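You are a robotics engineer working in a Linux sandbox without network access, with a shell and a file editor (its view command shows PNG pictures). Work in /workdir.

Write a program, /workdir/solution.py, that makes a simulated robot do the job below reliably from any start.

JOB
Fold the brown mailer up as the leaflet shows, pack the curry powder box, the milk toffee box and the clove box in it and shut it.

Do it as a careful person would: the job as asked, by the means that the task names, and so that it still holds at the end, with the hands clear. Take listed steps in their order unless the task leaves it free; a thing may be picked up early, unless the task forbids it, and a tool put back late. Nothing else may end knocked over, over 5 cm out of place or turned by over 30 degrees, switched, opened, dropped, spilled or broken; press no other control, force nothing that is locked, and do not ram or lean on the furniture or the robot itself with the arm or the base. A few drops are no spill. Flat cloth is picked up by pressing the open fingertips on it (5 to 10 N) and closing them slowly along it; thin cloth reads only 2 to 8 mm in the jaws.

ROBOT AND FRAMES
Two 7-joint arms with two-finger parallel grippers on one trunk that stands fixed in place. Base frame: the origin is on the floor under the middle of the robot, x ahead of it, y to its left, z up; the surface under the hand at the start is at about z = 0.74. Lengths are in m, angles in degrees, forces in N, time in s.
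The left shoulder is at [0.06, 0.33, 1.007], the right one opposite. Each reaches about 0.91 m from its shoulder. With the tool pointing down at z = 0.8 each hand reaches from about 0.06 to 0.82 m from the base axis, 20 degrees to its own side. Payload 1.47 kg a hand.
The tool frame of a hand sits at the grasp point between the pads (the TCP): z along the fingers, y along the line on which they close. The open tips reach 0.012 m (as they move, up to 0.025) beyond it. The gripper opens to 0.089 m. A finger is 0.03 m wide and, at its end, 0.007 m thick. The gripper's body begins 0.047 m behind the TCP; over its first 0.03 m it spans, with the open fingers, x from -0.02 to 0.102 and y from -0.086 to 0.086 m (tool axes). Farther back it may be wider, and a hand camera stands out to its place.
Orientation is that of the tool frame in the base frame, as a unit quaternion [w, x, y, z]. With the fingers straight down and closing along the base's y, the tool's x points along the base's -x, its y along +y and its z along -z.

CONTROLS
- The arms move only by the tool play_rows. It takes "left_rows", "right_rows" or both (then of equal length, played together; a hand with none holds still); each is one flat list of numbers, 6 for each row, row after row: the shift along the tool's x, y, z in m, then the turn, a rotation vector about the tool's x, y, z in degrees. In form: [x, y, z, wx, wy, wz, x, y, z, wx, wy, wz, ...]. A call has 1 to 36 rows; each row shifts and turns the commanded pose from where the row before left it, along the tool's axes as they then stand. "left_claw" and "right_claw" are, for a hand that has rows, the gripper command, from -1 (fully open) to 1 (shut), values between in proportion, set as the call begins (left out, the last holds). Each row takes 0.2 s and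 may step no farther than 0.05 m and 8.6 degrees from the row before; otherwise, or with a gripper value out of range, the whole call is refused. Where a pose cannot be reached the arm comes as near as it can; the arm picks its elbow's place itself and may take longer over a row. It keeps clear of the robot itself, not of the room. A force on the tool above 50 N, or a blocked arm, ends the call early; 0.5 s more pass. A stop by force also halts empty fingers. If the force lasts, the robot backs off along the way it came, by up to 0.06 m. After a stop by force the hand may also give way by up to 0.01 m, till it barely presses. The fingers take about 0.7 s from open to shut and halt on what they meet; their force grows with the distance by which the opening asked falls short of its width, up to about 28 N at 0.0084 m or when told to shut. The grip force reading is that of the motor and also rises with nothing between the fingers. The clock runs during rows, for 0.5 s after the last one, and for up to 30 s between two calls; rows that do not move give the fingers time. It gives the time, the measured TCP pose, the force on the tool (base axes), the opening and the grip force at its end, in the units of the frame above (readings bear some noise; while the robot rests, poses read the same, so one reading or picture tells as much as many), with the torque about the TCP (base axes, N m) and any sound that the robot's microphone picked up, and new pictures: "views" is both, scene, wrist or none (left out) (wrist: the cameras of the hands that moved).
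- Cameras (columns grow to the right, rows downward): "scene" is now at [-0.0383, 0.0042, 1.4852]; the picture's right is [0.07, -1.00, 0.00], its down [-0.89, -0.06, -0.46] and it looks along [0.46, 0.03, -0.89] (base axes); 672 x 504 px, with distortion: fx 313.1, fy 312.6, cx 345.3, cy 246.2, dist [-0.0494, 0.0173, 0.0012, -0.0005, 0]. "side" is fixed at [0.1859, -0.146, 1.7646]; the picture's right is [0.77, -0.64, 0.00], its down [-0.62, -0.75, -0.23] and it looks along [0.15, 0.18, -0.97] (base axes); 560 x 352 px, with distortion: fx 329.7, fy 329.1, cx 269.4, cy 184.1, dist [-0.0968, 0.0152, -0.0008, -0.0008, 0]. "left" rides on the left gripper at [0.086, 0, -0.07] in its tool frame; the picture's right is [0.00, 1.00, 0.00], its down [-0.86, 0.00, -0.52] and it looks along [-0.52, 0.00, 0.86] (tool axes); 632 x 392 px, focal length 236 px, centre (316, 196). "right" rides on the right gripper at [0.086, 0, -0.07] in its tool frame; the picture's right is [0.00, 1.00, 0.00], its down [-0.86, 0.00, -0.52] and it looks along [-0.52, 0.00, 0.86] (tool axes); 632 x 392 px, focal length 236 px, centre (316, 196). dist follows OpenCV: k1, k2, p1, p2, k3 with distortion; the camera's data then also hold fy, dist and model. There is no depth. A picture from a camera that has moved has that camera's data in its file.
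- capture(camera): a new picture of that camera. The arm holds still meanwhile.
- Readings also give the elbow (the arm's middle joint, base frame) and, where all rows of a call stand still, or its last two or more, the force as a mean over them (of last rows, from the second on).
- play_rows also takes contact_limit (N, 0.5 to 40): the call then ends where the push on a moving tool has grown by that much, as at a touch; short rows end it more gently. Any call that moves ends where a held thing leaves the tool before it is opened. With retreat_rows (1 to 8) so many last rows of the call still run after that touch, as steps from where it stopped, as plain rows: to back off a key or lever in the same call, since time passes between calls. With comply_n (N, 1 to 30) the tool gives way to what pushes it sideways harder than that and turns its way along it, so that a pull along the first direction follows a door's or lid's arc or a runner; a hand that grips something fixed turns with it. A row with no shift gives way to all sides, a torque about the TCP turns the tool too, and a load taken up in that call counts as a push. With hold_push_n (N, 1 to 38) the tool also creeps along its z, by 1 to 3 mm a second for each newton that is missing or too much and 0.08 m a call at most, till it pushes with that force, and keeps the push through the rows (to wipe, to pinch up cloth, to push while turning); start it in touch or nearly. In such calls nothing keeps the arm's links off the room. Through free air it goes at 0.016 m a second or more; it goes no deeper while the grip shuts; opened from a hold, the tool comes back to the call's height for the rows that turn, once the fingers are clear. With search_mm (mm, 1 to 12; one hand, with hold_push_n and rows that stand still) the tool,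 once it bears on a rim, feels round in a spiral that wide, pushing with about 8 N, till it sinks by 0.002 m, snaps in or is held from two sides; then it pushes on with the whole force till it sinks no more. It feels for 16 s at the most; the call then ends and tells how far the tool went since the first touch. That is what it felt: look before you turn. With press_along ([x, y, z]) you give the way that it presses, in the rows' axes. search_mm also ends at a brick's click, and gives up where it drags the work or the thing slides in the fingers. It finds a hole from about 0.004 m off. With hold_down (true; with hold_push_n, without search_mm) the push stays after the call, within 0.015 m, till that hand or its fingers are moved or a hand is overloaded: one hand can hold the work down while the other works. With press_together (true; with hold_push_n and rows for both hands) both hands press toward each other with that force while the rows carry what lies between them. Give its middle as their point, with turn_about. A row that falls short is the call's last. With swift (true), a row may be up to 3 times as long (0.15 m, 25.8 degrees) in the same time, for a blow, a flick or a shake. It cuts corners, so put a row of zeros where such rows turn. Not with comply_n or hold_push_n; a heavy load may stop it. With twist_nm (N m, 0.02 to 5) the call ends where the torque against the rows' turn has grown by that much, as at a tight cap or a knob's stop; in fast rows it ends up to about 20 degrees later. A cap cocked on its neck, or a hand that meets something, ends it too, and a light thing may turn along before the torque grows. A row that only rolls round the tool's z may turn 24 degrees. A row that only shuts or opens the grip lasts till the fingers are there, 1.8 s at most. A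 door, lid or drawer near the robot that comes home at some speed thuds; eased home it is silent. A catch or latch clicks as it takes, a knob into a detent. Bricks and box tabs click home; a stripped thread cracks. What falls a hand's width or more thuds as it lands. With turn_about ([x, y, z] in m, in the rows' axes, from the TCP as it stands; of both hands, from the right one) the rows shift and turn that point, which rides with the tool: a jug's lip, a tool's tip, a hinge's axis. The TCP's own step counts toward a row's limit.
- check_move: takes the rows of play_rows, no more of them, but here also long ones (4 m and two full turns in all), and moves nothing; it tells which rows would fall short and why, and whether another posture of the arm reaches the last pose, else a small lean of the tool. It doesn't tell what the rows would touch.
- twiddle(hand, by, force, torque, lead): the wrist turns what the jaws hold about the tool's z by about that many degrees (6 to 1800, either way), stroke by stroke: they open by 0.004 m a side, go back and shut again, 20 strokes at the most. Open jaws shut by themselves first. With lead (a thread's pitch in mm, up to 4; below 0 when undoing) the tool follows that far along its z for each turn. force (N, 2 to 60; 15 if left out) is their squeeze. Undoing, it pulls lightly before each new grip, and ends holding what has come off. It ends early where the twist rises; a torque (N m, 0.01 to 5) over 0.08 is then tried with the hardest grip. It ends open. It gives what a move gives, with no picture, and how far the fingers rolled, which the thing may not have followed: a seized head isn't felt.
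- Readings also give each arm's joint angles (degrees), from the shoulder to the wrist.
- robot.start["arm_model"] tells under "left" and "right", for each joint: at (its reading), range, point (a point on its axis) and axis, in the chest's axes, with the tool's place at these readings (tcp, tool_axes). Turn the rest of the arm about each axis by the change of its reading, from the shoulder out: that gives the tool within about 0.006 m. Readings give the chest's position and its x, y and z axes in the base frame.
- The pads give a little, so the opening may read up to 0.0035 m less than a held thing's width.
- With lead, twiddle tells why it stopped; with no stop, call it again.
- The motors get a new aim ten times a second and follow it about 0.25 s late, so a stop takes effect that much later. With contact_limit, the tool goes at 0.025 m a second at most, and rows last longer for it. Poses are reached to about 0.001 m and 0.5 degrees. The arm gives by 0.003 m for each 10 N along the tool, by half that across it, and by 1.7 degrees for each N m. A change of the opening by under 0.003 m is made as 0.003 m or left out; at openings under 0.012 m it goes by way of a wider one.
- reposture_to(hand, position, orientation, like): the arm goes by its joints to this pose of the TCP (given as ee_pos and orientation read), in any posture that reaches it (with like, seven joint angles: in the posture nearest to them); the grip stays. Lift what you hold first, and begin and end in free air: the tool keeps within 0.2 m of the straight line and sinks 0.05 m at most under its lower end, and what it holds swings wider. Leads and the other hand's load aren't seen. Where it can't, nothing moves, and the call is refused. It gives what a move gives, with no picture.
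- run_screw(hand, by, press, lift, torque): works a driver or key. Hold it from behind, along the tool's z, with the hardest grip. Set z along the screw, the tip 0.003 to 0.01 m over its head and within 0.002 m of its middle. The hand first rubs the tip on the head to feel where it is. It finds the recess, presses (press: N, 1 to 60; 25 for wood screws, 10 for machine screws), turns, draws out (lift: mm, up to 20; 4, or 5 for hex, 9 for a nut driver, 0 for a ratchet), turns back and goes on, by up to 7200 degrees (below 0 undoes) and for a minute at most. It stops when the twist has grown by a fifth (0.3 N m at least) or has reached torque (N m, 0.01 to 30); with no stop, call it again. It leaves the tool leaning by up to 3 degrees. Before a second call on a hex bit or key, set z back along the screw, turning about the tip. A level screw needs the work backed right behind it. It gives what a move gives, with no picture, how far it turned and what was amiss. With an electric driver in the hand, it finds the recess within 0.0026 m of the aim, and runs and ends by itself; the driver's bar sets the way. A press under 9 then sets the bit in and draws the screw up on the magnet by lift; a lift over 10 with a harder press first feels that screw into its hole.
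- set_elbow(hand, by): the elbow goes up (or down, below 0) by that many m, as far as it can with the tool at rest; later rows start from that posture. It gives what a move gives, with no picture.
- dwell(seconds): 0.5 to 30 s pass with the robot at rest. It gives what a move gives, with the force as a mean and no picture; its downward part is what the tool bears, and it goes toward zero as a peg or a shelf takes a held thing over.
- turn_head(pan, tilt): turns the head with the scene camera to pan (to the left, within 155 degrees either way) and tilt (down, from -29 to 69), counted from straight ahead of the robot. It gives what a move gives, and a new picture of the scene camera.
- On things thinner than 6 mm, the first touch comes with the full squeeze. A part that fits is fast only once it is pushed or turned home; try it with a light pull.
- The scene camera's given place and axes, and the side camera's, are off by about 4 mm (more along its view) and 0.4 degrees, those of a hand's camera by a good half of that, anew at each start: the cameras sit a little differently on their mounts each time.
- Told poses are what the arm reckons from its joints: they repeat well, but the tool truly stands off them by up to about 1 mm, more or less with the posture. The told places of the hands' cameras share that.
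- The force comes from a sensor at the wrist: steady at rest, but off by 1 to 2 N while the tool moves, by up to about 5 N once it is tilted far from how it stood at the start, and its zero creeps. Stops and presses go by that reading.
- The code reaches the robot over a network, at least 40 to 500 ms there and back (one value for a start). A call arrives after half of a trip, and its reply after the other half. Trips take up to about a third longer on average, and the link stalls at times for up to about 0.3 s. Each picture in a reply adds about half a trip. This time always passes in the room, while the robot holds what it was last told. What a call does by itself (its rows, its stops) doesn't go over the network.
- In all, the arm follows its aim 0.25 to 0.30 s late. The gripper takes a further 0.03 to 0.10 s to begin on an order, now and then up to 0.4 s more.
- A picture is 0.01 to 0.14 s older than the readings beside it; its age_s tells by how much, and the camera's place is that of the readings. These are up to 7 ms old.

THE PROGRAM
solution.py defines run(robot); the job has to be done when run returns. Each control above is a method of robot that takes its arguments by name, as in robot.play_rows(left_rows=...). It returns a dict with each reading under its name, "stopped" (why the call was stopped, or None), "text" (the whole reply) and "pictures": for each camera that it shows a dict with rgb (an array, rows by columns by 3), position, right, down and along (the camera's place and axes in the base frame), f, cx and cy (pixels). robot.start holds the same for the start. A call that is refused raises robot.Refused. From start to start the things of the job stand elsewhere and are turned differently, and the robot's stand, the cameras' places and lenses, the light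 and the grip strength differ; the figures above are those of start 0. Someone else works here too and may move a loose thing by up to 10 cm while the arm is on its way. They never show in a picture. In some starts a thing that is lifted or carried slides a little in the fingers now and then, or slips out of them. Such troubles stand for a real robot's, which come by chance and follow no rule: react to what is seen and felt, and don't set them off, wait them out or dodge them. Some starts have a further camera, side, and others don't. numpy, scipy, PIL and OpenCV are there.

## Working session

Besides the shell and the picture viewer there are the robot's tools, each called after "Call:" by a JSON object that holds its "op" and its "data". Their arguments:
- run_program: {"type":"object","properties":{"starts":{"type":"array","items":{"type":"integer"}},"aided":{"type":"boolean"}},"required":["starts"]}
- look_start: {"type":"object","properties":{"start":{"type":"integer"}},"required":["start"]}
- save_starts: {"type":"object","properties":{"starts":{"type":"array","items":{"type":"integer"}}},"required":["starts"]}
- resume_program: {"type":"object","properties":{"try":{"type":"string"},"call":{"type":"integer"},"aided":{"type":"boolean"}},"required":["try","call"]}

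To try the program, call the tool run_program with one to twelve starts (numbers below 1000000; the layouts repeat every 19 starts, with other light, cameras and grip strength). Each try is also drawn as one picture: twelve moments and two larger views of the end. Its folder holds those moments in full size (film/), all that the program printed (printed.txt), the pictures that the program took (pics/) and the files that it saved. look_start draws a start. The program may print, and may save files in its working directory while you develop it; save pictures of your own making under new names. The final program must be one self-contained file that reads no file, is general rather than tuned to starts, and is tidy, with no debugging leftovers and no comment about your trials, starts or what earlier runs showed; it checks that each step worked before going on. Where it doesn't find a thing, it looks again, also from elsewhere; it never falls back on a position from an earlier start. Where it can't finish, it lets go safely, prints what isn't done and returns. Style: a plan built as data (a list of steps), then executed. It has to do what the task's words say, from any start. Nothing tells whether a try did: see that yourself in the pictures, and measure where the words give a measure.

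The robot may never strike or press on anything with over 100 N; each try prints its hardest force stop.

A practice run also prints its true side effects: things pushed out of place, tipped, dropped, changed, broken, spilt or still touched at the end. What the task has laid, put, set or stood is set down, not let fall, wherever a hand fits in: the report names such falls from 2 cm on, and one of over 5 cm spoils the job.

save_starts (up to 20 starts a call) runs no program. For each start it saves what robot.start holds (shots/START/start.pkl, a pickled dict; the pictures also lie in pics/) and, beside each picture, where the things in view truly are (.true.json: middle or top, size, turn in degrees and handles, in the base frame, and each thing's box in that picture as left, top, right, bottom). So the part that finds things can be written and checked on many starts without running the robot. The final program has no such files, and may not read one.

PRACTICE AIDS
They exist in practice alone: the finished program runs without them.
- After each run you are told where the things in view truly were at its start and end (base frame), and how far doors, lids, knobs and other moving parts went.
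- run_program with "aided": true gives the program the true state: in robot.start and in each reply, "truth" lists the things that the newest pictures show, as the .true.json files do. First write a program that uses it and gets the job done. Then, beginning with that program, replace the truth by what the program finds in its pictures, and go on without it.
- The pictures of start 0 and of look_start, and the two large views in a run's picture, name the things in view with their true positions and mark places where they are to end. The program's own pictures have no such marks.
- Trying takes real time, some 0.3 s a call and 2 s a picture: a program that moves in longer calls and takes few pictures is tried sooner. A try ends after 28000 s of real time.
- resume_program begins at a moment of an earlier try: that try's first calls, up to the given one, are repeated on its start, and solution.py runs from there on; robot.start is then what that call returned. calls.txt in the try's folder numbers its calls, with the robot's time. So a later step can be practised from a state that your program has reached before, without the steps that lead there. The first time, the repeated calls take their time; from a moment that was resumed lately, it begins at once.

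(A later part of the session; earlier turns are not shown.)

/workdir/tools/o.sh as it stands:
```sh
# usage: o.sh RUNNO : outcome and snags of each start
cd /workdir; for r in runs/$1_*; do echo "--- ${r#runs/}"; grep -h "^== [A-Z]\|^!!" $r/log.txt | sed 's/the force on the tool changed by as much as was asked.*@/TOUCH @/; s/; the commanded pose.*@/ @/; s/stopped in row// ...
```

```bash
cd /workdir; sh tools/o.sh 069; grep -n STOP runs/069_start135/log.txt | head -40; ls runs/069_start135
```

```text
--- 069_start133
== END lW=89 rW=89
--- 069_start134
== END lW=90 rW=89
--- 069_start135
!! fold the left ears in:  4 (right hand): the force on the tool passed its limit at 50 N (the readings are from after the stop) @ 200 fold_
== END lW=90 rW=90
--- 069_start136
!! pack the clove box: the right fingers shut to 0 mm, not on what they should @ 474 pack:1378 pick_up:1370 grasp:1064
== END lW=89 rW=89
--- 069_start138
== END lW=89 rW=91
--- 069_start139
!! pack the clove box:  5 (right hand): the held thing left the tool @ 489 pack:1400 lower:1387 traced:1816 go:459
== END lW=89 rW=89
--- 069_start140
!! pack the milk toffee box:  11 (right hand): the held thing left the tool @ 428 pack:1395 traced:1816 go:459 play:597
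== END lW=89 rW=90
--- 069_start147
== END lW=91 rW=90
--- 069_start148
!! pack the milk toffee box:  1 (right hand): the held thing left the tool @ 440 pack:1395 traced:1816 go:459 play:597
== END lW=90 rW=90
--- 069_start149
== END lW=89 rW=92
--- 069_start151
== END lW=91 rW=90
--- 069_start181
!! pack the clove box:  3 (right hand): the held thing left the tool @ 476 pack:1394 traced:1816 go:459 play:597
== END lW=90 rW=89
200:200 traced r[-4.4 -40.3 5.9] F[-2.1 -4.2 12.5] STOP stopped in row 4 (right hand): the force on the tool passed its limit at 50 N (the reading 
calls.txt
cap_001_scene.pkl
cap_005_left.pkl
cap_010_left.pkl
cap_012_left.pkl
cap_014_left.pkl
cap_017_right.pkl
cap_019_right.pkl
cap_021_right.pkl
cap_027_right.pkl
cap_035_right.pkl
cap_060_right.pkl
cap_062_right.pkl
cap_072_right.pkl
cap_073_right.pkl
cap_087_left.pkl
cap_123_right.pkl
cap_124_right.pkl
cap_134_right.pkl
cap_137_left.pkl
cap_146_right.pkl
cap_169_right.pkl
cap_171_right.pkl
cap_176_right.pkl
cap_186_right.pkl
cap_187_right.pkl
cap_211_left.pkl
cap_214_left.pkl
cap_216_left.pkl
cap_223_right.pkl
cap_224_right.pkl
cap_236_left.pkl
cap_260_left.pkl
cap_262_left.pkl
cap_269_right.pkl
cap_281_right.pkl
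cap_282_right.pkl
cap_295_left.pkl
cap_357_left.pkl
cap_362_right.pkl
cap_364_left.pkl
cap_372_left.pkl
cap_373_left.pkl
cap_381_right.pkl
cap_428_right.pkl
cap_433_right.pkl
cap_434_right.pkl
cap_436_right.pkl
cap_443_right.pkl
cap_445_right.pkl
cap_451_left.pkl
cap_462_right.pkl
cap_464_right.pkl
cap_466_right.pkl
cap_467_right.pkl
cap_470_right.pkl
cap_472_right.pkl
cap_478_left.pkl
cap_489_right.pkl
cap_491_right.pkl
cap_493_right.pkl
cap_494_right.pkl
cap_497_right.pkl
cap_499_right.pkl
cap_505_left.pkl
cap_512_right.pkl
cap_514_right.pkl
cap_516_right.pkl
cap_518_left.pkl
cap_527_left.pkl
cap_530_right.pkl
cap_536_left.pkl
cap_553_left.pkl
cap_555_right.pkl
cap_558_right.pkl
cap_561_left.pkl
cap_566_right.pkl
cap_583_left.pkl
cap_585_right.pkl
cap_588_right.pkl
cap_589_right.pkl
cap_596_left.pkl
cap_618_left.pkl
cap_620_right.pkl
cap_623_right.pkl
cap_634_left.pkl
cap_643_left.pkl
cap_644_right.pkl
cap_647_left.pkl
cap_648_right.pkl
cap_650_left.pkl
cap_651_right.pkl
cap_653_left.pkl
cap_654_right.pkl
cap_656_left.pkl
cap_657_right.pkl
cap_659_left.pkl
cap_660_right.pkl
cap_662_left.pkl
cap_663_right.pkl
cap_665_left.pkl
cap_666_right.pkl
cap_670_left.pkl
cap_671_right.pkl
cap_684_right.pkl
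cap_686_left.pkl
cap_687_right.pkl
film
film.png
log.txt
pics
printed.txt
rows.pkl
solution.py
state_00.z
state_01.z
state_02.z
state_03.z
state_04.z
state_05.z
state_06.z
state_07.z
state_08.z
state_09.z
state_10.z
state_11.z
state_12.z
state_13.z
track.pkl
```

```bash
cd /workdir; sed -n 183,232p runs/069_start135/log.txt | cut -c1-260; cat runs/069_start135/printed.txt | head -20; wc -l src/*
```

```text
183 traced r[-59.1 -40.4 137. ] F[-0.1 0.2 0.3]  
184 traced r[-19.8 -150. 199.8] F[-0.4 0.3 0.3] g0.0  
185 traced r[-19.6 -149.9 199.4] F[-0.2 0.2 0.1]  
   >> 186 r [343.4 165.7 -12.2] err [-0.3 -0.7 -0.3] sup 0.99 [0.2 0.3 0.1] B=78 F=85 rBE=78 rFE=80 T=1
   >> 187 r [343.5 165.7 -12.2] err [-0.2 -0.7 -0.3] sup 0.98 [0.2 0.3 0.1] B=78 F=85 rBE=78 rFE=80 T=1
188 traced l[-19.4 149.5 320.4] F[0.6 0.9 0.2] g0.0  
189 traced l[-19.6 149.6 200.5] F[0.4 0.4 0.3]  
190 traced r[-29.8 -129.3 201. ] F[0. 0. 0.1]  
   ELBOW 191 right 0.08 [-116. -173. 1189.] [ -61. -247. 1266.] [-16. -33.  66. 130.  35.  61.  21.]
192 traced r[-36.1 -122.6 202.5] F[-0.1 -0. 0. ]  
   ELBOW 193 right 0.04 [-102. -215. 1229.] [ -73. -249. 1261.] [-14. -35.  65. 131.  38.  59.  77.]
194 traced r[-40.4 -115.4 203.2] F[-0.2 0.3 0.1]  
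   ELBOW 195 right 0.04 [-110. -219. 1225.] [ -72. -260. 1264.] [-10. -34.  63. 133.  38.  55. 135.]
196 traced r[-5.7 -40.3 93.1] F[0.2 -0.3 0.2]  
197 traced r[-5.4 -40.9 42.7] F[0.4 -0.3 -0.2]  
198 traced r[-4.8 -40.7 16.3] F[-0.2 -0. 0.2]  
199 traced r[-4.4 -40.6 6.1] F[0.3 0.3 1.2] TOUCH 
200 traced r[-4.4 -40.3 5.9] F[-2.1 -4.2 12.5] STOP stopped in row 4 (right hand): the force on the tool passed its limit at 50 N (the reading 
!! fold the left ears in: stopped in row 4 (right hand): the force on the tool passed its limit at 50 N (the readings are from after the stop); the commanded pose is now the @ 200 fold_ears:1153 pin:949 bear_down:468 push:464
201 traced l[-19.3 149.8 200.6] F[0.5 0.5 0.4] g0.0  
202 traced l[-19.7 149.5 270.6] F[0.6 0.4 0.3]  
203 traced l[-19.8 149.5 278.5] F[0.6 0.4 0.3]  
204 traced l[-20.5 150.6 278.3] F[0.4 0.3 0.3] g0.0  
205 traced l[-20.5 150.3 270.1] F[0.5 0.4 0.4]  
206 traced r[-4.1 -40.2 6. ] F[0.1 0.1 2.1] g0.0  
207 traced r[-9.3 -54.8 72.6] F[-0. 0.1 0. ]  
208 traced r[-10.1 -54.9 270.4] F[-0.1 0.2 0.3]  
209 traced r[-20. -149.5 269.6] F[-0.1 0.1 0.5] g0.0  
210 traced r[-18.6 -149.9 269.9] F[-0. 0.2 0.1]  
   >> 211 l [343.6 170.4 -12.3] err [-0.4  3.4 -0.3] sup 0.92 [0.2 0.4 0.1] lBE=-8 lFE=-9 rBE=78 rFE=80 T=1
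212 traced l[-20.2 150.3 270.3] F[0.5 0.2 0.4] g0.0  
213 traced l[-20.5 149.6 200.1] F[0.6 0.7 0.2]  
   >> 214 l [343.3 170.4 -12.3] err [-0.9  3.3 -0.3] sup 0.85 [0.2 0.5 0.1] B=78 F=84 lBE=-8 lFE=-9 T=1
   GAUGE {'back wall': 80} B=78 F=84 lBE=-8 lFE=-9 T=1
215 traced l[-0.1 156. 162.2] F[0.4 0.5 0.4] g88.7  
217 traced l[-20. 150.3 200.1] F[0.2 0.4 0.4] g0.0  
218 traced l[-19.7 150.4 200. ] F[0.5 0.1 0.5]  
   GAUGE {'left back ear': 0} B=78 F=84 lBE=-8 lFE=-9 T=1
   GAUGE {'left front ear': 0} B=78 F=84 lBE=-8 lFE=-9 T=1
219 traced r[-19.4 -149.4 269.7] F[-0.2 -0. 0.1] g0.0  
220 traced r[58.1 -264.1 320.3] F[-0.1 0.2 0.2]  
222 traced r[-20.8 -150.1 199.5] F[0.3 0.1 -0.2]  
   >> 223 r [344.7 166.3 -12.2] err [ 0.7 -0.7 -0.2] sup 0.98 [0.2 0.3 0.1] lBE=-8 lFE=-9 rBE=78 rFE=80 T=1
   PLACE [344.7 166.3 -12.2] -> None crowding [0.] [0.5] depth [150.5]
   >> 224 r [344.6 166.3 -12.2] err [ 0.6 -0.7 -0.2] sup 0.98 [0.2 0.3 0.1] lBE=-8 lFE=-9 rBE=78 rFE=80 T=1
225 traced r[-33.4 -127.8 201.6] F[-0.1 -0. 0.1]  
   ELBOW 226 right 0.09 [-120. -165. 1177.] [ -61. -247. 1266.] [-15. -32.  66. 130.  35.  61.  22.]
227 traced r[-36.2 -121.2 202.1] F[0.2 0.1 0.2]  
   ELBOW 228 right 0.04 [-101. -216. 1230.] [ -70. -251. 1263.] [-13. -34.  65. 131.  38.  58.  77.]
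229 traced r[-40.1 -115.5 203. ] F[0.3 -0. -0.1]  
  156 src/a_geometry.py
  237 src/b_vision.py
  214 src/c_arms.py
  121 src/d_table.py
  183 src/e_job.py
  391 src/f_fold.py
  242 src/g_shut.py
   78 src/h_check.py
   83 src/i_plan.py
 1705 total
```

```bash
cd /workdir; cat src/f_fold.py
```

```text
# ---------------------------------------------------------------- folding the tray

NEAR_EDGE = (-15, 0, 0)
CAMERA_EDGE = (15, 0, 0)
EAR_IN = 55
FINGER = np.array([(x, y * half, z) for x in (-15, 15) for y in (-1, 1) for half, z in ((6.5, 0), (12, -10))])


class Lever:
    """A hand at work on one wall: x points out from the floor's middle and y along the crease."""

    def __init__(self, hand, frame, heading, turn, gap):
        self.hand, self.frame, self.turn, self.gap = hand, frame.turned(heading), turn, gap
        self.flip = np.array([cos(turn), cos(turn), 1])
        self.inward = -self.frame.axes[:, 0]

    def __call__(self, x, y, z, lean=(0, 0), spin=0, at=NEAR_EDGE):
        return Stance(self.hand, self.frame, self.turn + spin, lean, self.flip * at, self.gap)(x, y, z)

    def tip(self, at=NEAR_EDGE):
        return self.hand.tip(self.frame, self.flip * at)

    def force(self):
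        return self.hand.force(self.frame)


def outer_face(hinge, along, angle):
    """The point (x, z) on the outside of a wall that stands at this angle."""
    return np.array([hinge + along * cos(angle) + 1.5 * sin(angle), 1.5 + along * sin(angle) - 1.5 * cos(angle)])


def pin(hand, stance, u, v, force, z=0):
    """Set the fingertips on card that lies at this height and leave them pressing."""
    hand.go(stance(u, v, z + 40), step=25)
    hand.go(stance(u, v, z + 13), step=10)
    if not hand.go(stance(u, v, z - 4), step=3, touch=3):
        raise Snag("there is no card under the holding hand")
    hand.bear_down(force, rest=6)


def pry(lever, edge, y, force, lift, strides):
    """Walk two fingers in turn up the cut edge of flat card, pressing on it, until both are under it."""
    hand, half = lever.hand, lever.gap / 2 + 3.5

    def corner(finger):
        return -15, finger * half, 0

    def on(finger, x, z, roll, spin):
        return lever(x, y - finger * half, z, (0, roll * finger), -spin * finger, corner(finger))

    hand.go(on(1, edge + 8, 32, 0, 4), gap=lever.gap, rest=1, step=25)
    hand.go(on(1, edge + 8, 6, 0, 4), step=5, guard=4)
    on_table = hand.go(on(1, edge + 8, -2.5, 0, 4), step=3, touch=2, exact=False)
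    low = lever.tip(corner(1))[2] + 0.6 if on_table else 0.8
    hand.go(on(1, edge + 7, low, 0, 4))
    if not hand.go(on(1, edge - 8, low, 0, 4), step=2, touch=2):
        raise Snag("the card's edge was not felt")
    hand.push(force, lever.inward, rest=4)
    roll, finger = np.degrees(np.arcsin(lift / (lever.gap + 10))), 1
    for _ in range(strides):
        x = lever.tip(corner(finger))[0]
        hand.push(force, lever.inward, on(finger, x, low + lift, roll, 4), on(finger, x, low + lift, roll, 0),
                  on(-finger, x, low + 0.3, -roll, 4), step=1, turn=1.5)
        finger = -finger
    x = lever.tip(corner(finger))[0]
    hand.push(force, lever.inward, on(finger, x, low + 1, 0, 4), on(finger, x, low + 1, 0, 0), step=1.5, turn=2)


def lift_edge(lever, y, length, angles, forces):
    """Raise the edge that leans on the fingers through these angles about its crease, keeping a light push on it."""
    for before, angle, force in zip(angles, angles[1:], forces):
        x, z = lever.tip()[::2] + outer_face(0, length, angle) - outer_face(0, length, before)
        lever.hand.push(force, lever.inward, lever(x, y, z), step=1 + length / 120)


def raise_front_wall(job):
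    holder, hand, y = job.left, job.right, 42
    job.look(hand)
    stance = Stance(holder, Frame(*job.frame.to_base([28, 20, 0]), min(job.frame.yaw, 0)), 0, (8, 35))
    job.perch(holder)
    holder.go(stance(4, 100, 200, lean=(0, 0)), stance(4, 0, 100))
    holder.keep_elbow(lowest=0.27)
    pin(holder, stance, 0, 0, 26)
    job.confirm(hand)
    lever = Lever(hand, job.frame, 180, 0, 40)
    hand.go(lever(125, 130, 130), lever(125, y, 60), gap=lever.gap)
    pry(lever, 117, y, 6, lift=6, strides=3)
    lift_edge(lever, y, 60.5, (15, 30, 45, 58), (5, 5, 5))

    def against(angle):
        x, z = outer_face(52, 52, angle)
        return lever(x, y, z)

    hand.go(lever(outer_face(52, 60.5, 70)[0], y, 46), *map(against, range(90, 151, 10)), step=5, rest=2)
    job.arms.dwell(6)
    hand.go(*map(against, range(140, 89, -10)), lever(85, y, 50), lever(90, y, 75), step=8)
    job.perch(hand, lever(90, 140, 100))
    holder.rise(100)
    job.perch(holder)


def footprint(job):
    """The zones that the mailer itself takes up on the table."""
    zones = []
    for corners in job.mailer.corners().values():
        low, high = job.frame.from_base(corners).min(0), job.frame.from_base(corners).max(0)
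        if low[2] < 20 and min(high[:2] - low[:2]) > 20:
            zones.append(Zone((low[0], high[0]), (low[1], high[1]), Table.HEIGHTS[0]))
    return zones


def make_room(job, needs, shunned):
    """Draw the mailer along by one of its walls if a piece of work needs it elsewhere."""
    for _ in range(3):
        job.update_boxes(job.look(job.right))
        goal = job.table.best_place(job.mailer.place, needs, footprint(job), job.boxes.values(), shunned)
        if goal is None:
            return
        hand, other = (job.left, job.right) if job.mailer.state["left wall"] > 85 else (job.right, job.left)
        job.stand_aside(other, beyond=max(other.side * (goal - job.mailer.place)[1], 0))
        if hand is job.left:
            job.look(hand)
            u, lean = (-30, -14) if job.mailer.state["left wing"] else (-10, -10)
            grip = grip_side_wall(job, LEFT, u, 30, lean)
        else:
            grip = grip_front_wall(job)
        places = np.linspace(job.mailer.place, goal, 6)[1:]
        hand.go(*(grip(job.mailer.moved(place).frame) for place in places), step=10, turn=3, rest=2)
        job.mailer = job.mailer.moved(goal)
        hand.release(32)
        hand.rise(110)
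        job.look(hand)
        if np.linalg.norm((job.mailer.place - goal) * [1, 1, 2]) < 15:
            return


def grip_front_wall(job):
    """The right hand takes hold of the front wall. Gives the grip's pose for any frame."""
    hand = job.right

    def grip(frame, z=28):
        return Stance(hand, frame, 90, (0, -10))(-59, -40, z)

    hand.go(grip(job.frame, 160), grip(job.frame, 80), gap=34)
    hand.go(grip(job.frame), step=5, guard=4)
    grasp(hand, 1, 6)
    return grip


def grasp(hand, least, most, *poses):
    hand.go(*poses, gap=0, rest=5)
    if not least - 1 < hand.opening() < most:
        raise Snag(f"the {hand.name} fingers shut to {hand.opening():.0f} mm, not on what they should")


def raise_back_wall(job):
    """Lift the back wall by the far end of the lid, then crease it from behind."""
    holder, hand, y, hinge, length = job.right, job.left, -35, 55, 224.3
    job.look(holder)
    stance = Stance(holder, job.frame, -90, (0, -24), CAMERA_EDGE, gap=60)
    holder.swing_round(stance(-10, -176, 200, lean=(0, 0)))
    holder.go(stance(-10, -176, 130), gap=60)
    pin(holder, stance, -10, -176, 30)
    job.perch(hand)
    job.confirm(hand)
    lever, angle = Lever(hand, job.frame, 0, -180, 40), job.mailer.state["back wall"]

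    def under_edge(angle, below, away=0):
        return lever(hinge + length * cos(angle) + away, y, length * sin(angle) - below)

    def behind(angle, along, spin=180):
        x, z = outer_face(hinge, along, angle)
        return lever(x + 15, y, z, spin=spin, at=(0, 0, 0))

    above = max(200, length * sin(angle) + 45)
    hand.go(lever(-20, 165, above), lever(hinge + length * cos(angle) + 20, y, above), gap=lever.gap)
    if angle < 10:
        pry(lever, 281, y, 3, lift=11, strides=3)
    else:
        hand.go(under_edge(angle, 22, 20), step=10)
    below = 14
    if angle < 45:
        angles = np.linspace(max(angle, 7), 45, 6)
        lift_edge(lever, y, length, [angles[0] - 0.5, *angles], np.interp(angles, [14, 30], [3, 4.5]))
        angle = np.degrees(np.arccos(np.clip((lever.tip()[0] - hinge) / length, 0, 1)))
        below = length * sin(angle) - lever.tip()[2]
    angles = np.linspace(angle + 5, 85, 7)
    hand.go(*map(under_edge, angles, np.interp(angles, [65, 85], [below, 14])), step=6, rest=3)
    hand.go(*(behind(angle, 205, 0) for angle in (95, 105, 115)), step=12)
    hand.go(behind(120, 205), gap=0)
    hand.go(behind(122, 150), behind(120, 100), behind(80, 85), behind(75, 52), step=10)
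    hand.go(*(behind(angle, 52) for angle in (95, 110, 120, 130, 138)), step=4, rest=2)
    hand.push(11, lever.frame.axes @ [-sin(140), 0, cos(140)], rest=36)
    clear = Stance(hand, job.frame, 0)
    hand.go(*(behind(angle, 52) for angle in (140, 125, 115)), clear(75, y, 50, lean=(5, 0)),
            clear(130, y, 55, lean=(5, 0)), step=10)
    job.perch(hand, clear(130, y, 265))
    holder.rise(130)
    job.perch(holder)


def fold_ear(job, side, end):
    """Push an ear of the back wall (end 1) or the front wall (end -1) well past square, so that it stays in."""
    hand, angles = job.hands[side], [-12, 0, 30, 40, 60, 90, 110, 130]

    def against(angle, away=0):
        if end < 0:
            azimuth, lean = (-135, (0, 8)) if side == LEFT else (-45, (-10, -10))
        else:
            azimuth = side * np.interp(angle, angles, [-15, 5, 5, 15, 20, 30, 30, 30])
            lean = (np.interp(angle, angles, [-32, -26, -26, -24, -22, -20, -22, -16]),
                    side * np.interp(angle, angles, [36, 38, 38, 35, 35, 35, 38, 42]))
        corners = FINGER @ attitude(azimuth, *lean).T
        along = np.array([-end * sin(angle), side * cos(angle), 0])
        normal = np.array([end * cos(angle), side * sin(angle), 0])
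        corner = corners[np.argmin(corners @ normal)]
        out = np.interp(angle, [60, 80], [45, 41]) if end > 0 else 39
        place = ([end * 57.5, side * 92.4, 7 - corners[:, 2].min()]
                 + along * (out - 0.7 * corner @ along) + normal * (1.5 + away - corner @ normal))
        return Stance(hand, job.frame, azimuth, lean)(*place)

    ready = against(-12, 6)
    outside = [ready + [*(job.frame.axes @ [0, side * out, up]), 0, 0, 0] for out, up in ((70, 130), (30, 25))]
    hand.go(np.array([*job.perch_pose(hand)[:3], ready[3], 0, 0]), outside[0], gap=0)
    hand.go(outside[1], step=25)
    hand.go(ready, step=8)
    hand.go(*map(against, (0, 15, 30, 45, 60, 75, 90, 105, 120, 130, 138)), step=6, rest=2)
    job.arms.dwell(5)
    hand.go(*map(against, (125, 110, 95, 80)), against(68, 4), step=8)
    hand.go(hand.shifted(job.frame, -25 * (end > 0), 60 * side, 80), step=20)
    job.perch(hand)


def fold_ears(job, side):
    holder, hand = job.hands[-side], job.hands[side]
    job.look(holder)
    azimuth, lean, u, v = (-180, (-5, 4), -30, 40) if holder.side == LEFT else (-90, (-5, -12), -4, -55)
    stance = Stance(holder, job.frame, azimuth, lean, CAMERA_EDGE)
    job.perch(hand)
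    holder.swing_round(stance(-40, 130 * holder.side, 200))
    holder.go(stance(u, v, 90))
    pin(holder, stance, u, v, 25)
    job.confirm(hand)
    for end, name in ((1, "back"), (-1, "front")):
        if job.mailer.state[f"{hand.name} {name} ear"] < EAR_IN:
            fold_ear(job, side, end)
    holder.rise(80)
    job.perch(holder)


def hold_front_wall(job):
    """The right hand holds the front wall upright and the floor down."""
    hand = job.right
    stance = Stance(hand, job.frame, -90, (0, -6), CAMERA_EDGE)
    hand.brace()
    hand.go(stance(-60, -55, max(hand.tip(job.frame)[2], 100)), stance(-60, -55, 80), gap=34)
    hand.go(stance(-60, -55, 40), stance(-56.5, -55, 8), step=10)
    grasp(hand, 1, 6, stance(-56.5, -55, 6))
    hand.bear_down(22, rest=12)


def grip_side_wall(job, side, u, z, lean):
    """The hand of this side takes hold of its finished wall. Gives the grip's pose for any frame."""
    hand = job.hands[side]

    def grip(frame, height=z):
        return Stance(hand, frame, -180 * side, (lean, 0))(u, side * 92.3, height)

    hand.go(grip(job.frame, 130) + [*job.frame.axes @ [-20, 0, 0], 0, 0, 0], grip(job.frame, 80), gap=30)
    hand.go(grip(job.frame), step=10, guard=8)
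    grasp(hand, 7, 13)
    return grip


def let_go_of_wall(hand):
    hand.release(30)
    hand.rise(100)


def lining_face(angle, along, wall):
    """The point (v, z) on the outside of the lining, when it has turned this far down from upright."""
    return np.array([95.8 - 7 * sin(wall) - along * sin(angle) + 1.5 * cos(angle),
                     62.4 + 7 * cos(wall) + along * cos(angle) + 1.5 * sin(angle)])


def astride(job, side):
    """Makes poses of a hand over its side wall, from the place (v, z) of its inner finger and the opening."""
    stance = Stance(job.hands[side], job.frame, -180 * side, (-8, 0))
    return lambda v, z, gap=0: stance(-2, side * (v + gap / 2), z, gap=gap)


def lift_side_wall(job, side):
    """Raise a side wall and turn its lining over the ears until it lies level."""
    hand, over = job.hands[side], astride(job, side)
    lever, hinge = Lever(hand, job.frame, 90 * side, -180 * side, 52), 97
    raised = job.mailer.state[f"{hand.name} wall"]
    if job.mailer.state[f"{hand.name} ridge"]:
        raise Snag("the wall has sprung back with its lining turned over")

    def under_edge(angle, away=0):
        angle = max(angle, raised - 10)
        return lever(hinge + 126 * cos(angle) + away, 0, 127 * sin(angle), at=(-15, 0, -21),
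                     lean=(np.interp(angle, [10, 18, 40, 68], [0, 35, 35, 0]), 0))

    hand.go(lever(170, 0, 200), lever(232, 0, 130), gap=lever.gap)
    if raised < 10:
        pry(lever, 224.5, 0, 3.5, lift=9, strides=3)
        hinge = lever.tip()[0] - 124.5
    else:
        hand.go(under_edge(12, 20), step=10)
    for angles in ((12, 14, 16, 18), (24, 30), (40, 50, 60, 68)):
        hand.go(*map(under_edge, angles), step=6, turn=5, rest=2)
    x, _, z = lever.tip()
    hand.go(*(Stance(hand, job.frame, -side * (90 + spin), (-8 * spin / 90, 0))(
        -2, side * (x + 15 * cos(spin) + 12 * sin(spin)), z) for spin in range(0, 91, 15)), gap=0, step=8)
    hand.go(over(135, 95), over(116, 92), step=6)
    hand.go(*(over(*lining_face(angle, 21, max(angle - 12, angle / 2)) + [6.5, 1]) for angle in (15, 35, 55, 75, 90)),
            step=4, rest=2)


def lock_side_wall(job, side):
    """Straddle the wall, bring its lining down inside, squeeze it in and press its tabs into the floor."""
    hand, over, clicks = job.hands[side], astride(job, side), job.arms.clicks
    hand.go(over(70, 72), over(60, 76), step=4, rest=2)
    for gap in (14, 25, 36, 47, 56):
        hand.go(over(60 - 0.08 * gap, 76, gap), gap=gap, step=8)
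    idle, out = hand.force(job.frame), 0

    def leaning():
        """How much farther out the wall stands, by its push on the outer finger."""
        return np.clip(0.4 * (side * (hand.force(job.frame) - idle)[1] - 1), 0, 3)

    hand.go(over(53, 66, 56), over(50, 57, 56), step=4, rest=2)
    for angle, along in ((115, 43), (130, 45), (143, 49), (153, 52), (160, 52)):
        v, z = lining_face(angle, along, 88) + [0, 1]
        hand.go(over(v + out, z, 99.5 - v), gap=99.5 - v, step=4, rest=2)
        out += leaning()
    for gap in (23, 17, 11, 0, 0, 0, 0):
        z += np.clip(0.4 * (hand.force(job.frame)[2] + 1), 0, 3)
        hand.go(over(98 + out - max(gap, 10), z, max(gap, 10)), gap=gap, step=2, rest=3)
        out += leaning()
        if hand.opening() < 10.2:
            break
    hand.release(24)
    hand.go(over(80.3 + out, 85, 24), step=10, exact=False)
    hand.go(over(91.5 + out, 80), gap=0, rest=3)
    hand.go(over(91.5 + out, 58), step=3, touch=3)
    hand.push(24 if job.arms.clicks < clicks + 2 else 12, [0, 0, -1], rest=12)
    hand.rise(70)


def fold_left_wall(job):
    """The first side wall closes only while the front wall and the back wall are held upright."""
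    holder, hand = job.right, job.left
    job.look(holder)
    job.perch(hand)
    holder.swing_round(Stance(holder, job.frame, -90)(-40, -130, 200))
    hold_front_wall(job)
    job.confirm(hand)
    lift_side_wall(job, LEFT)
    let_go_of_wall(holder)
    behind = Stance(holder, job.frame, -90, (0, -22))
    round_lid = [behind(-60, -70, 130), behind(-30, -160, 200), behind(165, -160, 200), behind(165, -55, 200)]
    holder.go(*round_lid, gap=0)
    holder.go(behind(47, -55, 200), step=10, rest=2)
    hand.go(astride(job, LEFT)(74, 64), step=2, rest=2)
    holder.go(behind(110, -55, 200), step=15)
    holder.go(*reversed(round_lid))
    hold_front_wall(job)
    lock_side_wall(job, LEFT)
    job.perch(hand)
    let_go_of_wall(holder)
    job.perch(holder)


def fold_right_wall(job):
    holder, hand = job.left, job.right
    job.look(holder)
    holder.brace()
    grip_side_wall(job, LEFT, -4, 11, -10)
    holder.bear_down(20, rest=12)
    job.perch(hand)
    job.confirm(hand)
    lift_side_wall(job, RIGHT)
    hand.go(astride(job, RIGHT)(74, 64), step=2, rest=2)
    lock_side_wall(job, RIGHT)
    job.perch(hand)
    let_go_of_wall(holder)
    job.perch(holder)
```

```bash
cd /workdir; cat src/c_arms.py; sed -n 195,203p runs/069_start135/calls.txt | cut -c1-400; sed -n 230,240p runs/069_start135/log.txt | cut -c1-200
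```

```text
# ---------------------------------------------------------------- arms

# Postures in which the arms work clear of their joints' limits, named by where the elbow is.
POSTURES = {
    LEFT: {"up": [46, -41, -44, 120, -27, 92, -170], "out": [68, -58, -49, 118, -41, 104, -155]},
    RIGHT: {"in": [-32, -30, 54, 112, 24, 86, -165], "out": [-54, 50, 122, 110, -41, 99, -108]},
}


def attitude(azimuth, lean_x, lean_y):
    """The tool's axes. A hand's pose is [x, y, z, azimuth, lean x, lean y].

    The azimuth is that of the camera's side of the hand, and the lean is the way in which the top
    of the hand is tipped from upright.
    """
    tipped = Rotation.from_rotvec([-lean_y, lean_x, 0], degrees=True).as_matrix()
    return tipped @ about_z(azimuth) @ np.diag([1.0, -1, -1])


def finger_reach(gap):
    """How far the fingertips stand out beyond the tool's centre at this opening."""
    return np.sqrt(55 ** 2 - (gap / 2 - 9) ** 2) - 29.4


class Slipped(Snag):
    """What the hand carried has left the fingers."""


class Hand:
    def __init__(self, arms, side):
        self.arms, self.side, self.name, self.camera = arms, side, SIDE_NAME[side], Camera()
        self.aim, self.posture = np.array([0, 0, 0, -180.0 * side, 0, 0]), None
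        self.resync()
        self.gap = self.opening()

    def reading(self, key):
        return self.arms.reply[f"{self.name}_{key}"]

    def opening(self):
        return 1000 * self.reading("finger_gap")

    def measured(self):
        axes = Rotation.from_quat(np.roll(self.reading("orientation"), -1)).as_matrix()
        up = -axes[:, 2]
        lean = up[:2] / max(np.hypot(*up[:2]), 1e-9) * np.degrees(np.arccos(np.clip(up[2], -1, 1)))
        level = attitude(0, *lean).T @ axes
        azimuth = self.aim[3] + wrapped(np.degrees(np.arctan2(-level[1, 0], level[0, 0])) - self.aim[3])
        return np.array([*(1000 * np.array(self.reading("ee_pos"))), azimuth, *lean])

    def resync(self):
        self.aim = self.measured()

    def tip(self, frame, at=(0, 0, 0)):
        pose = self.measured()
        return frame.from_base(pose[:3] + attitude(*pose[3:]) @ np.add(at, [0, 0, finger_reach(self.opening())]))

    def force(self, frame):
        mean = self.arms.reply.get(f"{self.name}_mean force", self.reading("contact_force"))
        return np.array(mean) @ frame.axes

    def shifted(self, frame, *step):
        return self.aim + [*(frame.axes @ step), 0, 0, 0]

    def go(self, *poses, gap=None, **options):
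        """Move through the poses, or stay; True if a touch ended the move."""
        return self.arms.play({self: poses}, {} if gap is None else {self: gap}, **options)

    def push(self, force, direction, *poses, **options):
        """Keep up a push in a direction of the base frame while moving through the poses."""
        along = attitude(*self.aim[3:]).T @ direction / np.linalg.norm(direction)
        self.go(*poses, hold_push_n=force, press_along=along.tolist(), exact=False, **options)
        self.resync()

    def bear_down(self, force, rest=8):
        self.push(force, [0, 0, -1], rest=rest, hold_down=True)

    def rise(self, height):
        self.resync()
        self.go(self.aim + [0, 0, 8, 0, 0, 0], self.aim + [0, 0, height, 0, 0, 0], step=20, exact=False)
        self.resync()

    def strayed(self):
        """Whether the arm of the upright hand has drifted out of its posture."""
        return bool(self.posture) and np.any(
            abs(np.subtract(self.reading("joint angles"), self.posture))[[2, 4, 5]] > [60, 16, 70])

    def reposture(self, pose):
        """Take up the posture at this pose; an arm that finds no way there stays as it is."""
        turn = np.roll(Rotation.from_matrix(attitude(*pose[3:])).as_quat(), 1)
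        with contextlib.suppress(self.arms.robot.Refused):
            self.arms.call("reposture_to", hand=self.name, position=(pose[:3] / 1000).tolist(),
                           orientation=turn.tolist(), like=self.posture)
            self.aim = pose
        self.resync()

    def keep_elbow(self, lowest=-1, highest=1):
        """Bring the elbow between these heights (m) over the shoulder."""
        height = self.reading("elbow")[2] - self.arms.reply["chest position"][2]
        by = np.clip(height, lowest, highest) - height
        if abs(by) > 0.01:
            self.arms.call("set_elbow", hand=self.name, by=float(by))

    def brace(self):
        """Move the elbow: the left one down, as on top it makes a push unsteady; the right one up, off the neck."""
        self.keep_elbow(*((-1, 0.145) if self.side == LEFT else (0.26, 1)))

    def swing_round(self, pose):
        """Turn the upright hand a long way to this pose, by halves, so that the elbow does not sink meanwhile."""
        for share in (0.6, 0.5, 1):
            self.go(self.aim + share * (pose - self.aim))
            self.brace()

    def release(self, gap):
        """Stop bearing down, then open the fingers."""
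        load = self.reading("contact_force")[2]
        if load > 6:
            self.go(self.aim + [0, 0, 0.27 * load, 0, 0, 0], step=3, exact=False)
        self.go(gap=gap, rest=3, exact=False)
        self.resync()


class Stance:
    """Makes the poses that put the point `at` of a hand (tool axes, from between its tips) on places in a frame."""

    def __init__(self, hand, frame, azimuth, lean=(0, 0), at=(0, 0, 0), gap=0):
        self.hand, self.frame = hand, frame
        self.usual = {"azimuth": azimuth, "lean": lean, "at": at, "gap": gap}

    def __call__(self, *place, **changes):
        azimuth, lean, at, gap = (self.usual | changes).values()
        angles = [azimuth + self.frame.yaw, *(self.frame.axes[:2, :2] @ lean)]
        centre = self.frame.to_base(place) - attitude(*angles) @ np.add(at, [0, 0, finger_reach(gap)])
        return np.array([*centre, *angles])


class Arms:
    MOST_ROWS = 36

    def __init__(self, robot):
        self.robot, self.reply, self.clicks = robot, robot.start, 0
        self.hands = {side: Hand(self, side) for side in (LEFT, RIGHT)}

    def call(self, control, **arguments):
        self.reply = getattr(self.robot, control)(**arguments)
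        self.clicks += (self.reply.get("heard") or "").count("click")

    def dwell(self, seconds):
        self.call("dwell", seconds=seconds)

    @staticmethod
    def paths(goals, step, turn, rest):
        """For each hand the poses after each row, all hands passing their goals together."""
        paths = {hand: [hand.aim] for hand in goals}
        for index in range(max(map(len, goals.values()))):
            legs = {hand: (paths[hand][-1], poses[min(index, len(poses) - 1)] if len(poses) else hand.aim)
                    for hand, poses in goals.items()}
            rows = 1
            for a, b in legs.values():
                angle = np.degrees(Rotation.from_matrix(attitude(*a[3:]).T @ attitude(*b[3:])).magnitude())
                angle = max(angle, np.linalg.norm(b[3:] - a[3:]))
                rows = max(rows, int(np.ceil(max(np.linalg.norm(b[:3] - a[:3]) / step, angle / turn) - 1e-6)))
            for hand, (a, b) in legs.items():
                paths[hand] += list(np.linspace(a, b, rows + 1)[1:])
        return {hand: path[1:] + path[-1:] * max(rest, len(path) == 1) for hand, path in paths.items()}

    def play(self, goals, gaps=None, step=40, turn=8, rest=0, touch=None, guard=None, carrying=False,
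             exact=True, **options):
        """Move the hands through their goals in rows of at most step and turn, then rest for some rows.

        The move ends at a push of `touch` newtons and gives True; a push of `guard` newtons is a snag.
        """
        for hand, poses in goals.items():
            unloaded = np.linalg.norm(hand.reading("contact_force")) < 3.5
            if len(poses) and unloaded and np.linalg.norm((hand.measured() - hand.aim)[:3]) > 1.8:
                hand.resync()
        paths = self.paths(goals, step, turn, rest)
        if touch or guard:
            options["contact_limit"] = touch or guard
        for hand, gap in (gaps or {}).items():
            hand.gap = gap
            options[f"{hand.name}_claw"] = float(np.interp(gap, [0, 17.5, 44.5, 88.9], [1, 0.6, 0, -1]))
        first, done, restarts = next(iter(paths)), 0, 0
        while done < len(paths[first]):
            for hand, path in paths.items():
                rows = []
                for pose in path[done:done + self.MOST_ROWS]:
                    axes = attitude(*hand.aim[3:])
                    rows += (axes.T @ (pose - hand.aim)[:3] / 1000).tolist()
                    rows += Rotation.from_matrix(axes.T @ attitude(*pose[3:])).as_rotvec(degrees=True).tolist()
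                    hand.aim = pose
                options[f"{hand.name}_rows"] = rows
            self.call("play_rows", **options)
            stopped = self.reply["stopped"]
            if not stopped:
                done += self.MOST_ROWS
                continue
            for hand in paths:
                hand.resync()
            if touch and "as much as" in stopped:
                return True
            if "held thing" not in stopped or restarts == 4:
                raise Snag(stopped)
            if carrying:
                raise Slipped(stopped)
            restarts += 1
            done += int(np.argmin(np.linalg.norm(paths[first][done:done + self.MOST_ROWS] - first.aim, axis=1)))
        for hand in paths:
            miss = hand.measured() - hand.aim
            if exact and (np.linalg.norm(miss[:3]) > 10 or np.linalg.norm(miss[3:]) > 6):
                hand.resync()
                raise Snag(f"the {hand.name} hand did not get where it was sent")
        return False


195 532.2 s set_elbow
196 534.1 s play_rows
197 535.5 s play_rows
198 537.1 s play_rows
199 539.2 s play_rows
200 540.9 s play_rows
201 542.6 s play_rows
202 545.1 s play_rows
203 546.5 s play_rows
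227 traced r[-36.2 -121.2 202.1] F[0.2 0.1 0.2]  
   ELBOW 228 right 0.04 [-101. -216. 1230.] [ -70. -251. 1263.] [-13. -34.  65. 131.  38.  58.  77.]
229 traced r[-40.1 -115.5 203. ] F[0.3 -0. -0.1]  
   ELBOW 230 right 0.04 [-106. -220. 1228.] [ -68. -261. 1267.] [-10. -32.  63. 133.  37.  55. 135.]
231 traced r[-2.9 -40. 94. ] F[0. 0. 0.2]  
232 traced r[-4.4 -40.4 42.6] F[0. 0. 0.3]  
233 traced r[-4.7 -40.3 16.1] F[0.1 -0.2 0.1]  
234 traced r[-4.2 -40. 5.9] F[0. -0.5 1.1] TOUCH 
235 traced r[-3.5 -38.7 5.3] F[-3.6 -6.4 20.7]  
   >> 236 l [344.7 171.2 -12.4] err [-0.6  3.2 -0.3] sup 0.94 [0.2 0.5 0.1] B=78 F=84 lFE=-9 rBE=78 rFE=80
237 traced l[94.9 206.1 149.1] F[0.5 0. 0.4] g0.0 (25)  
```

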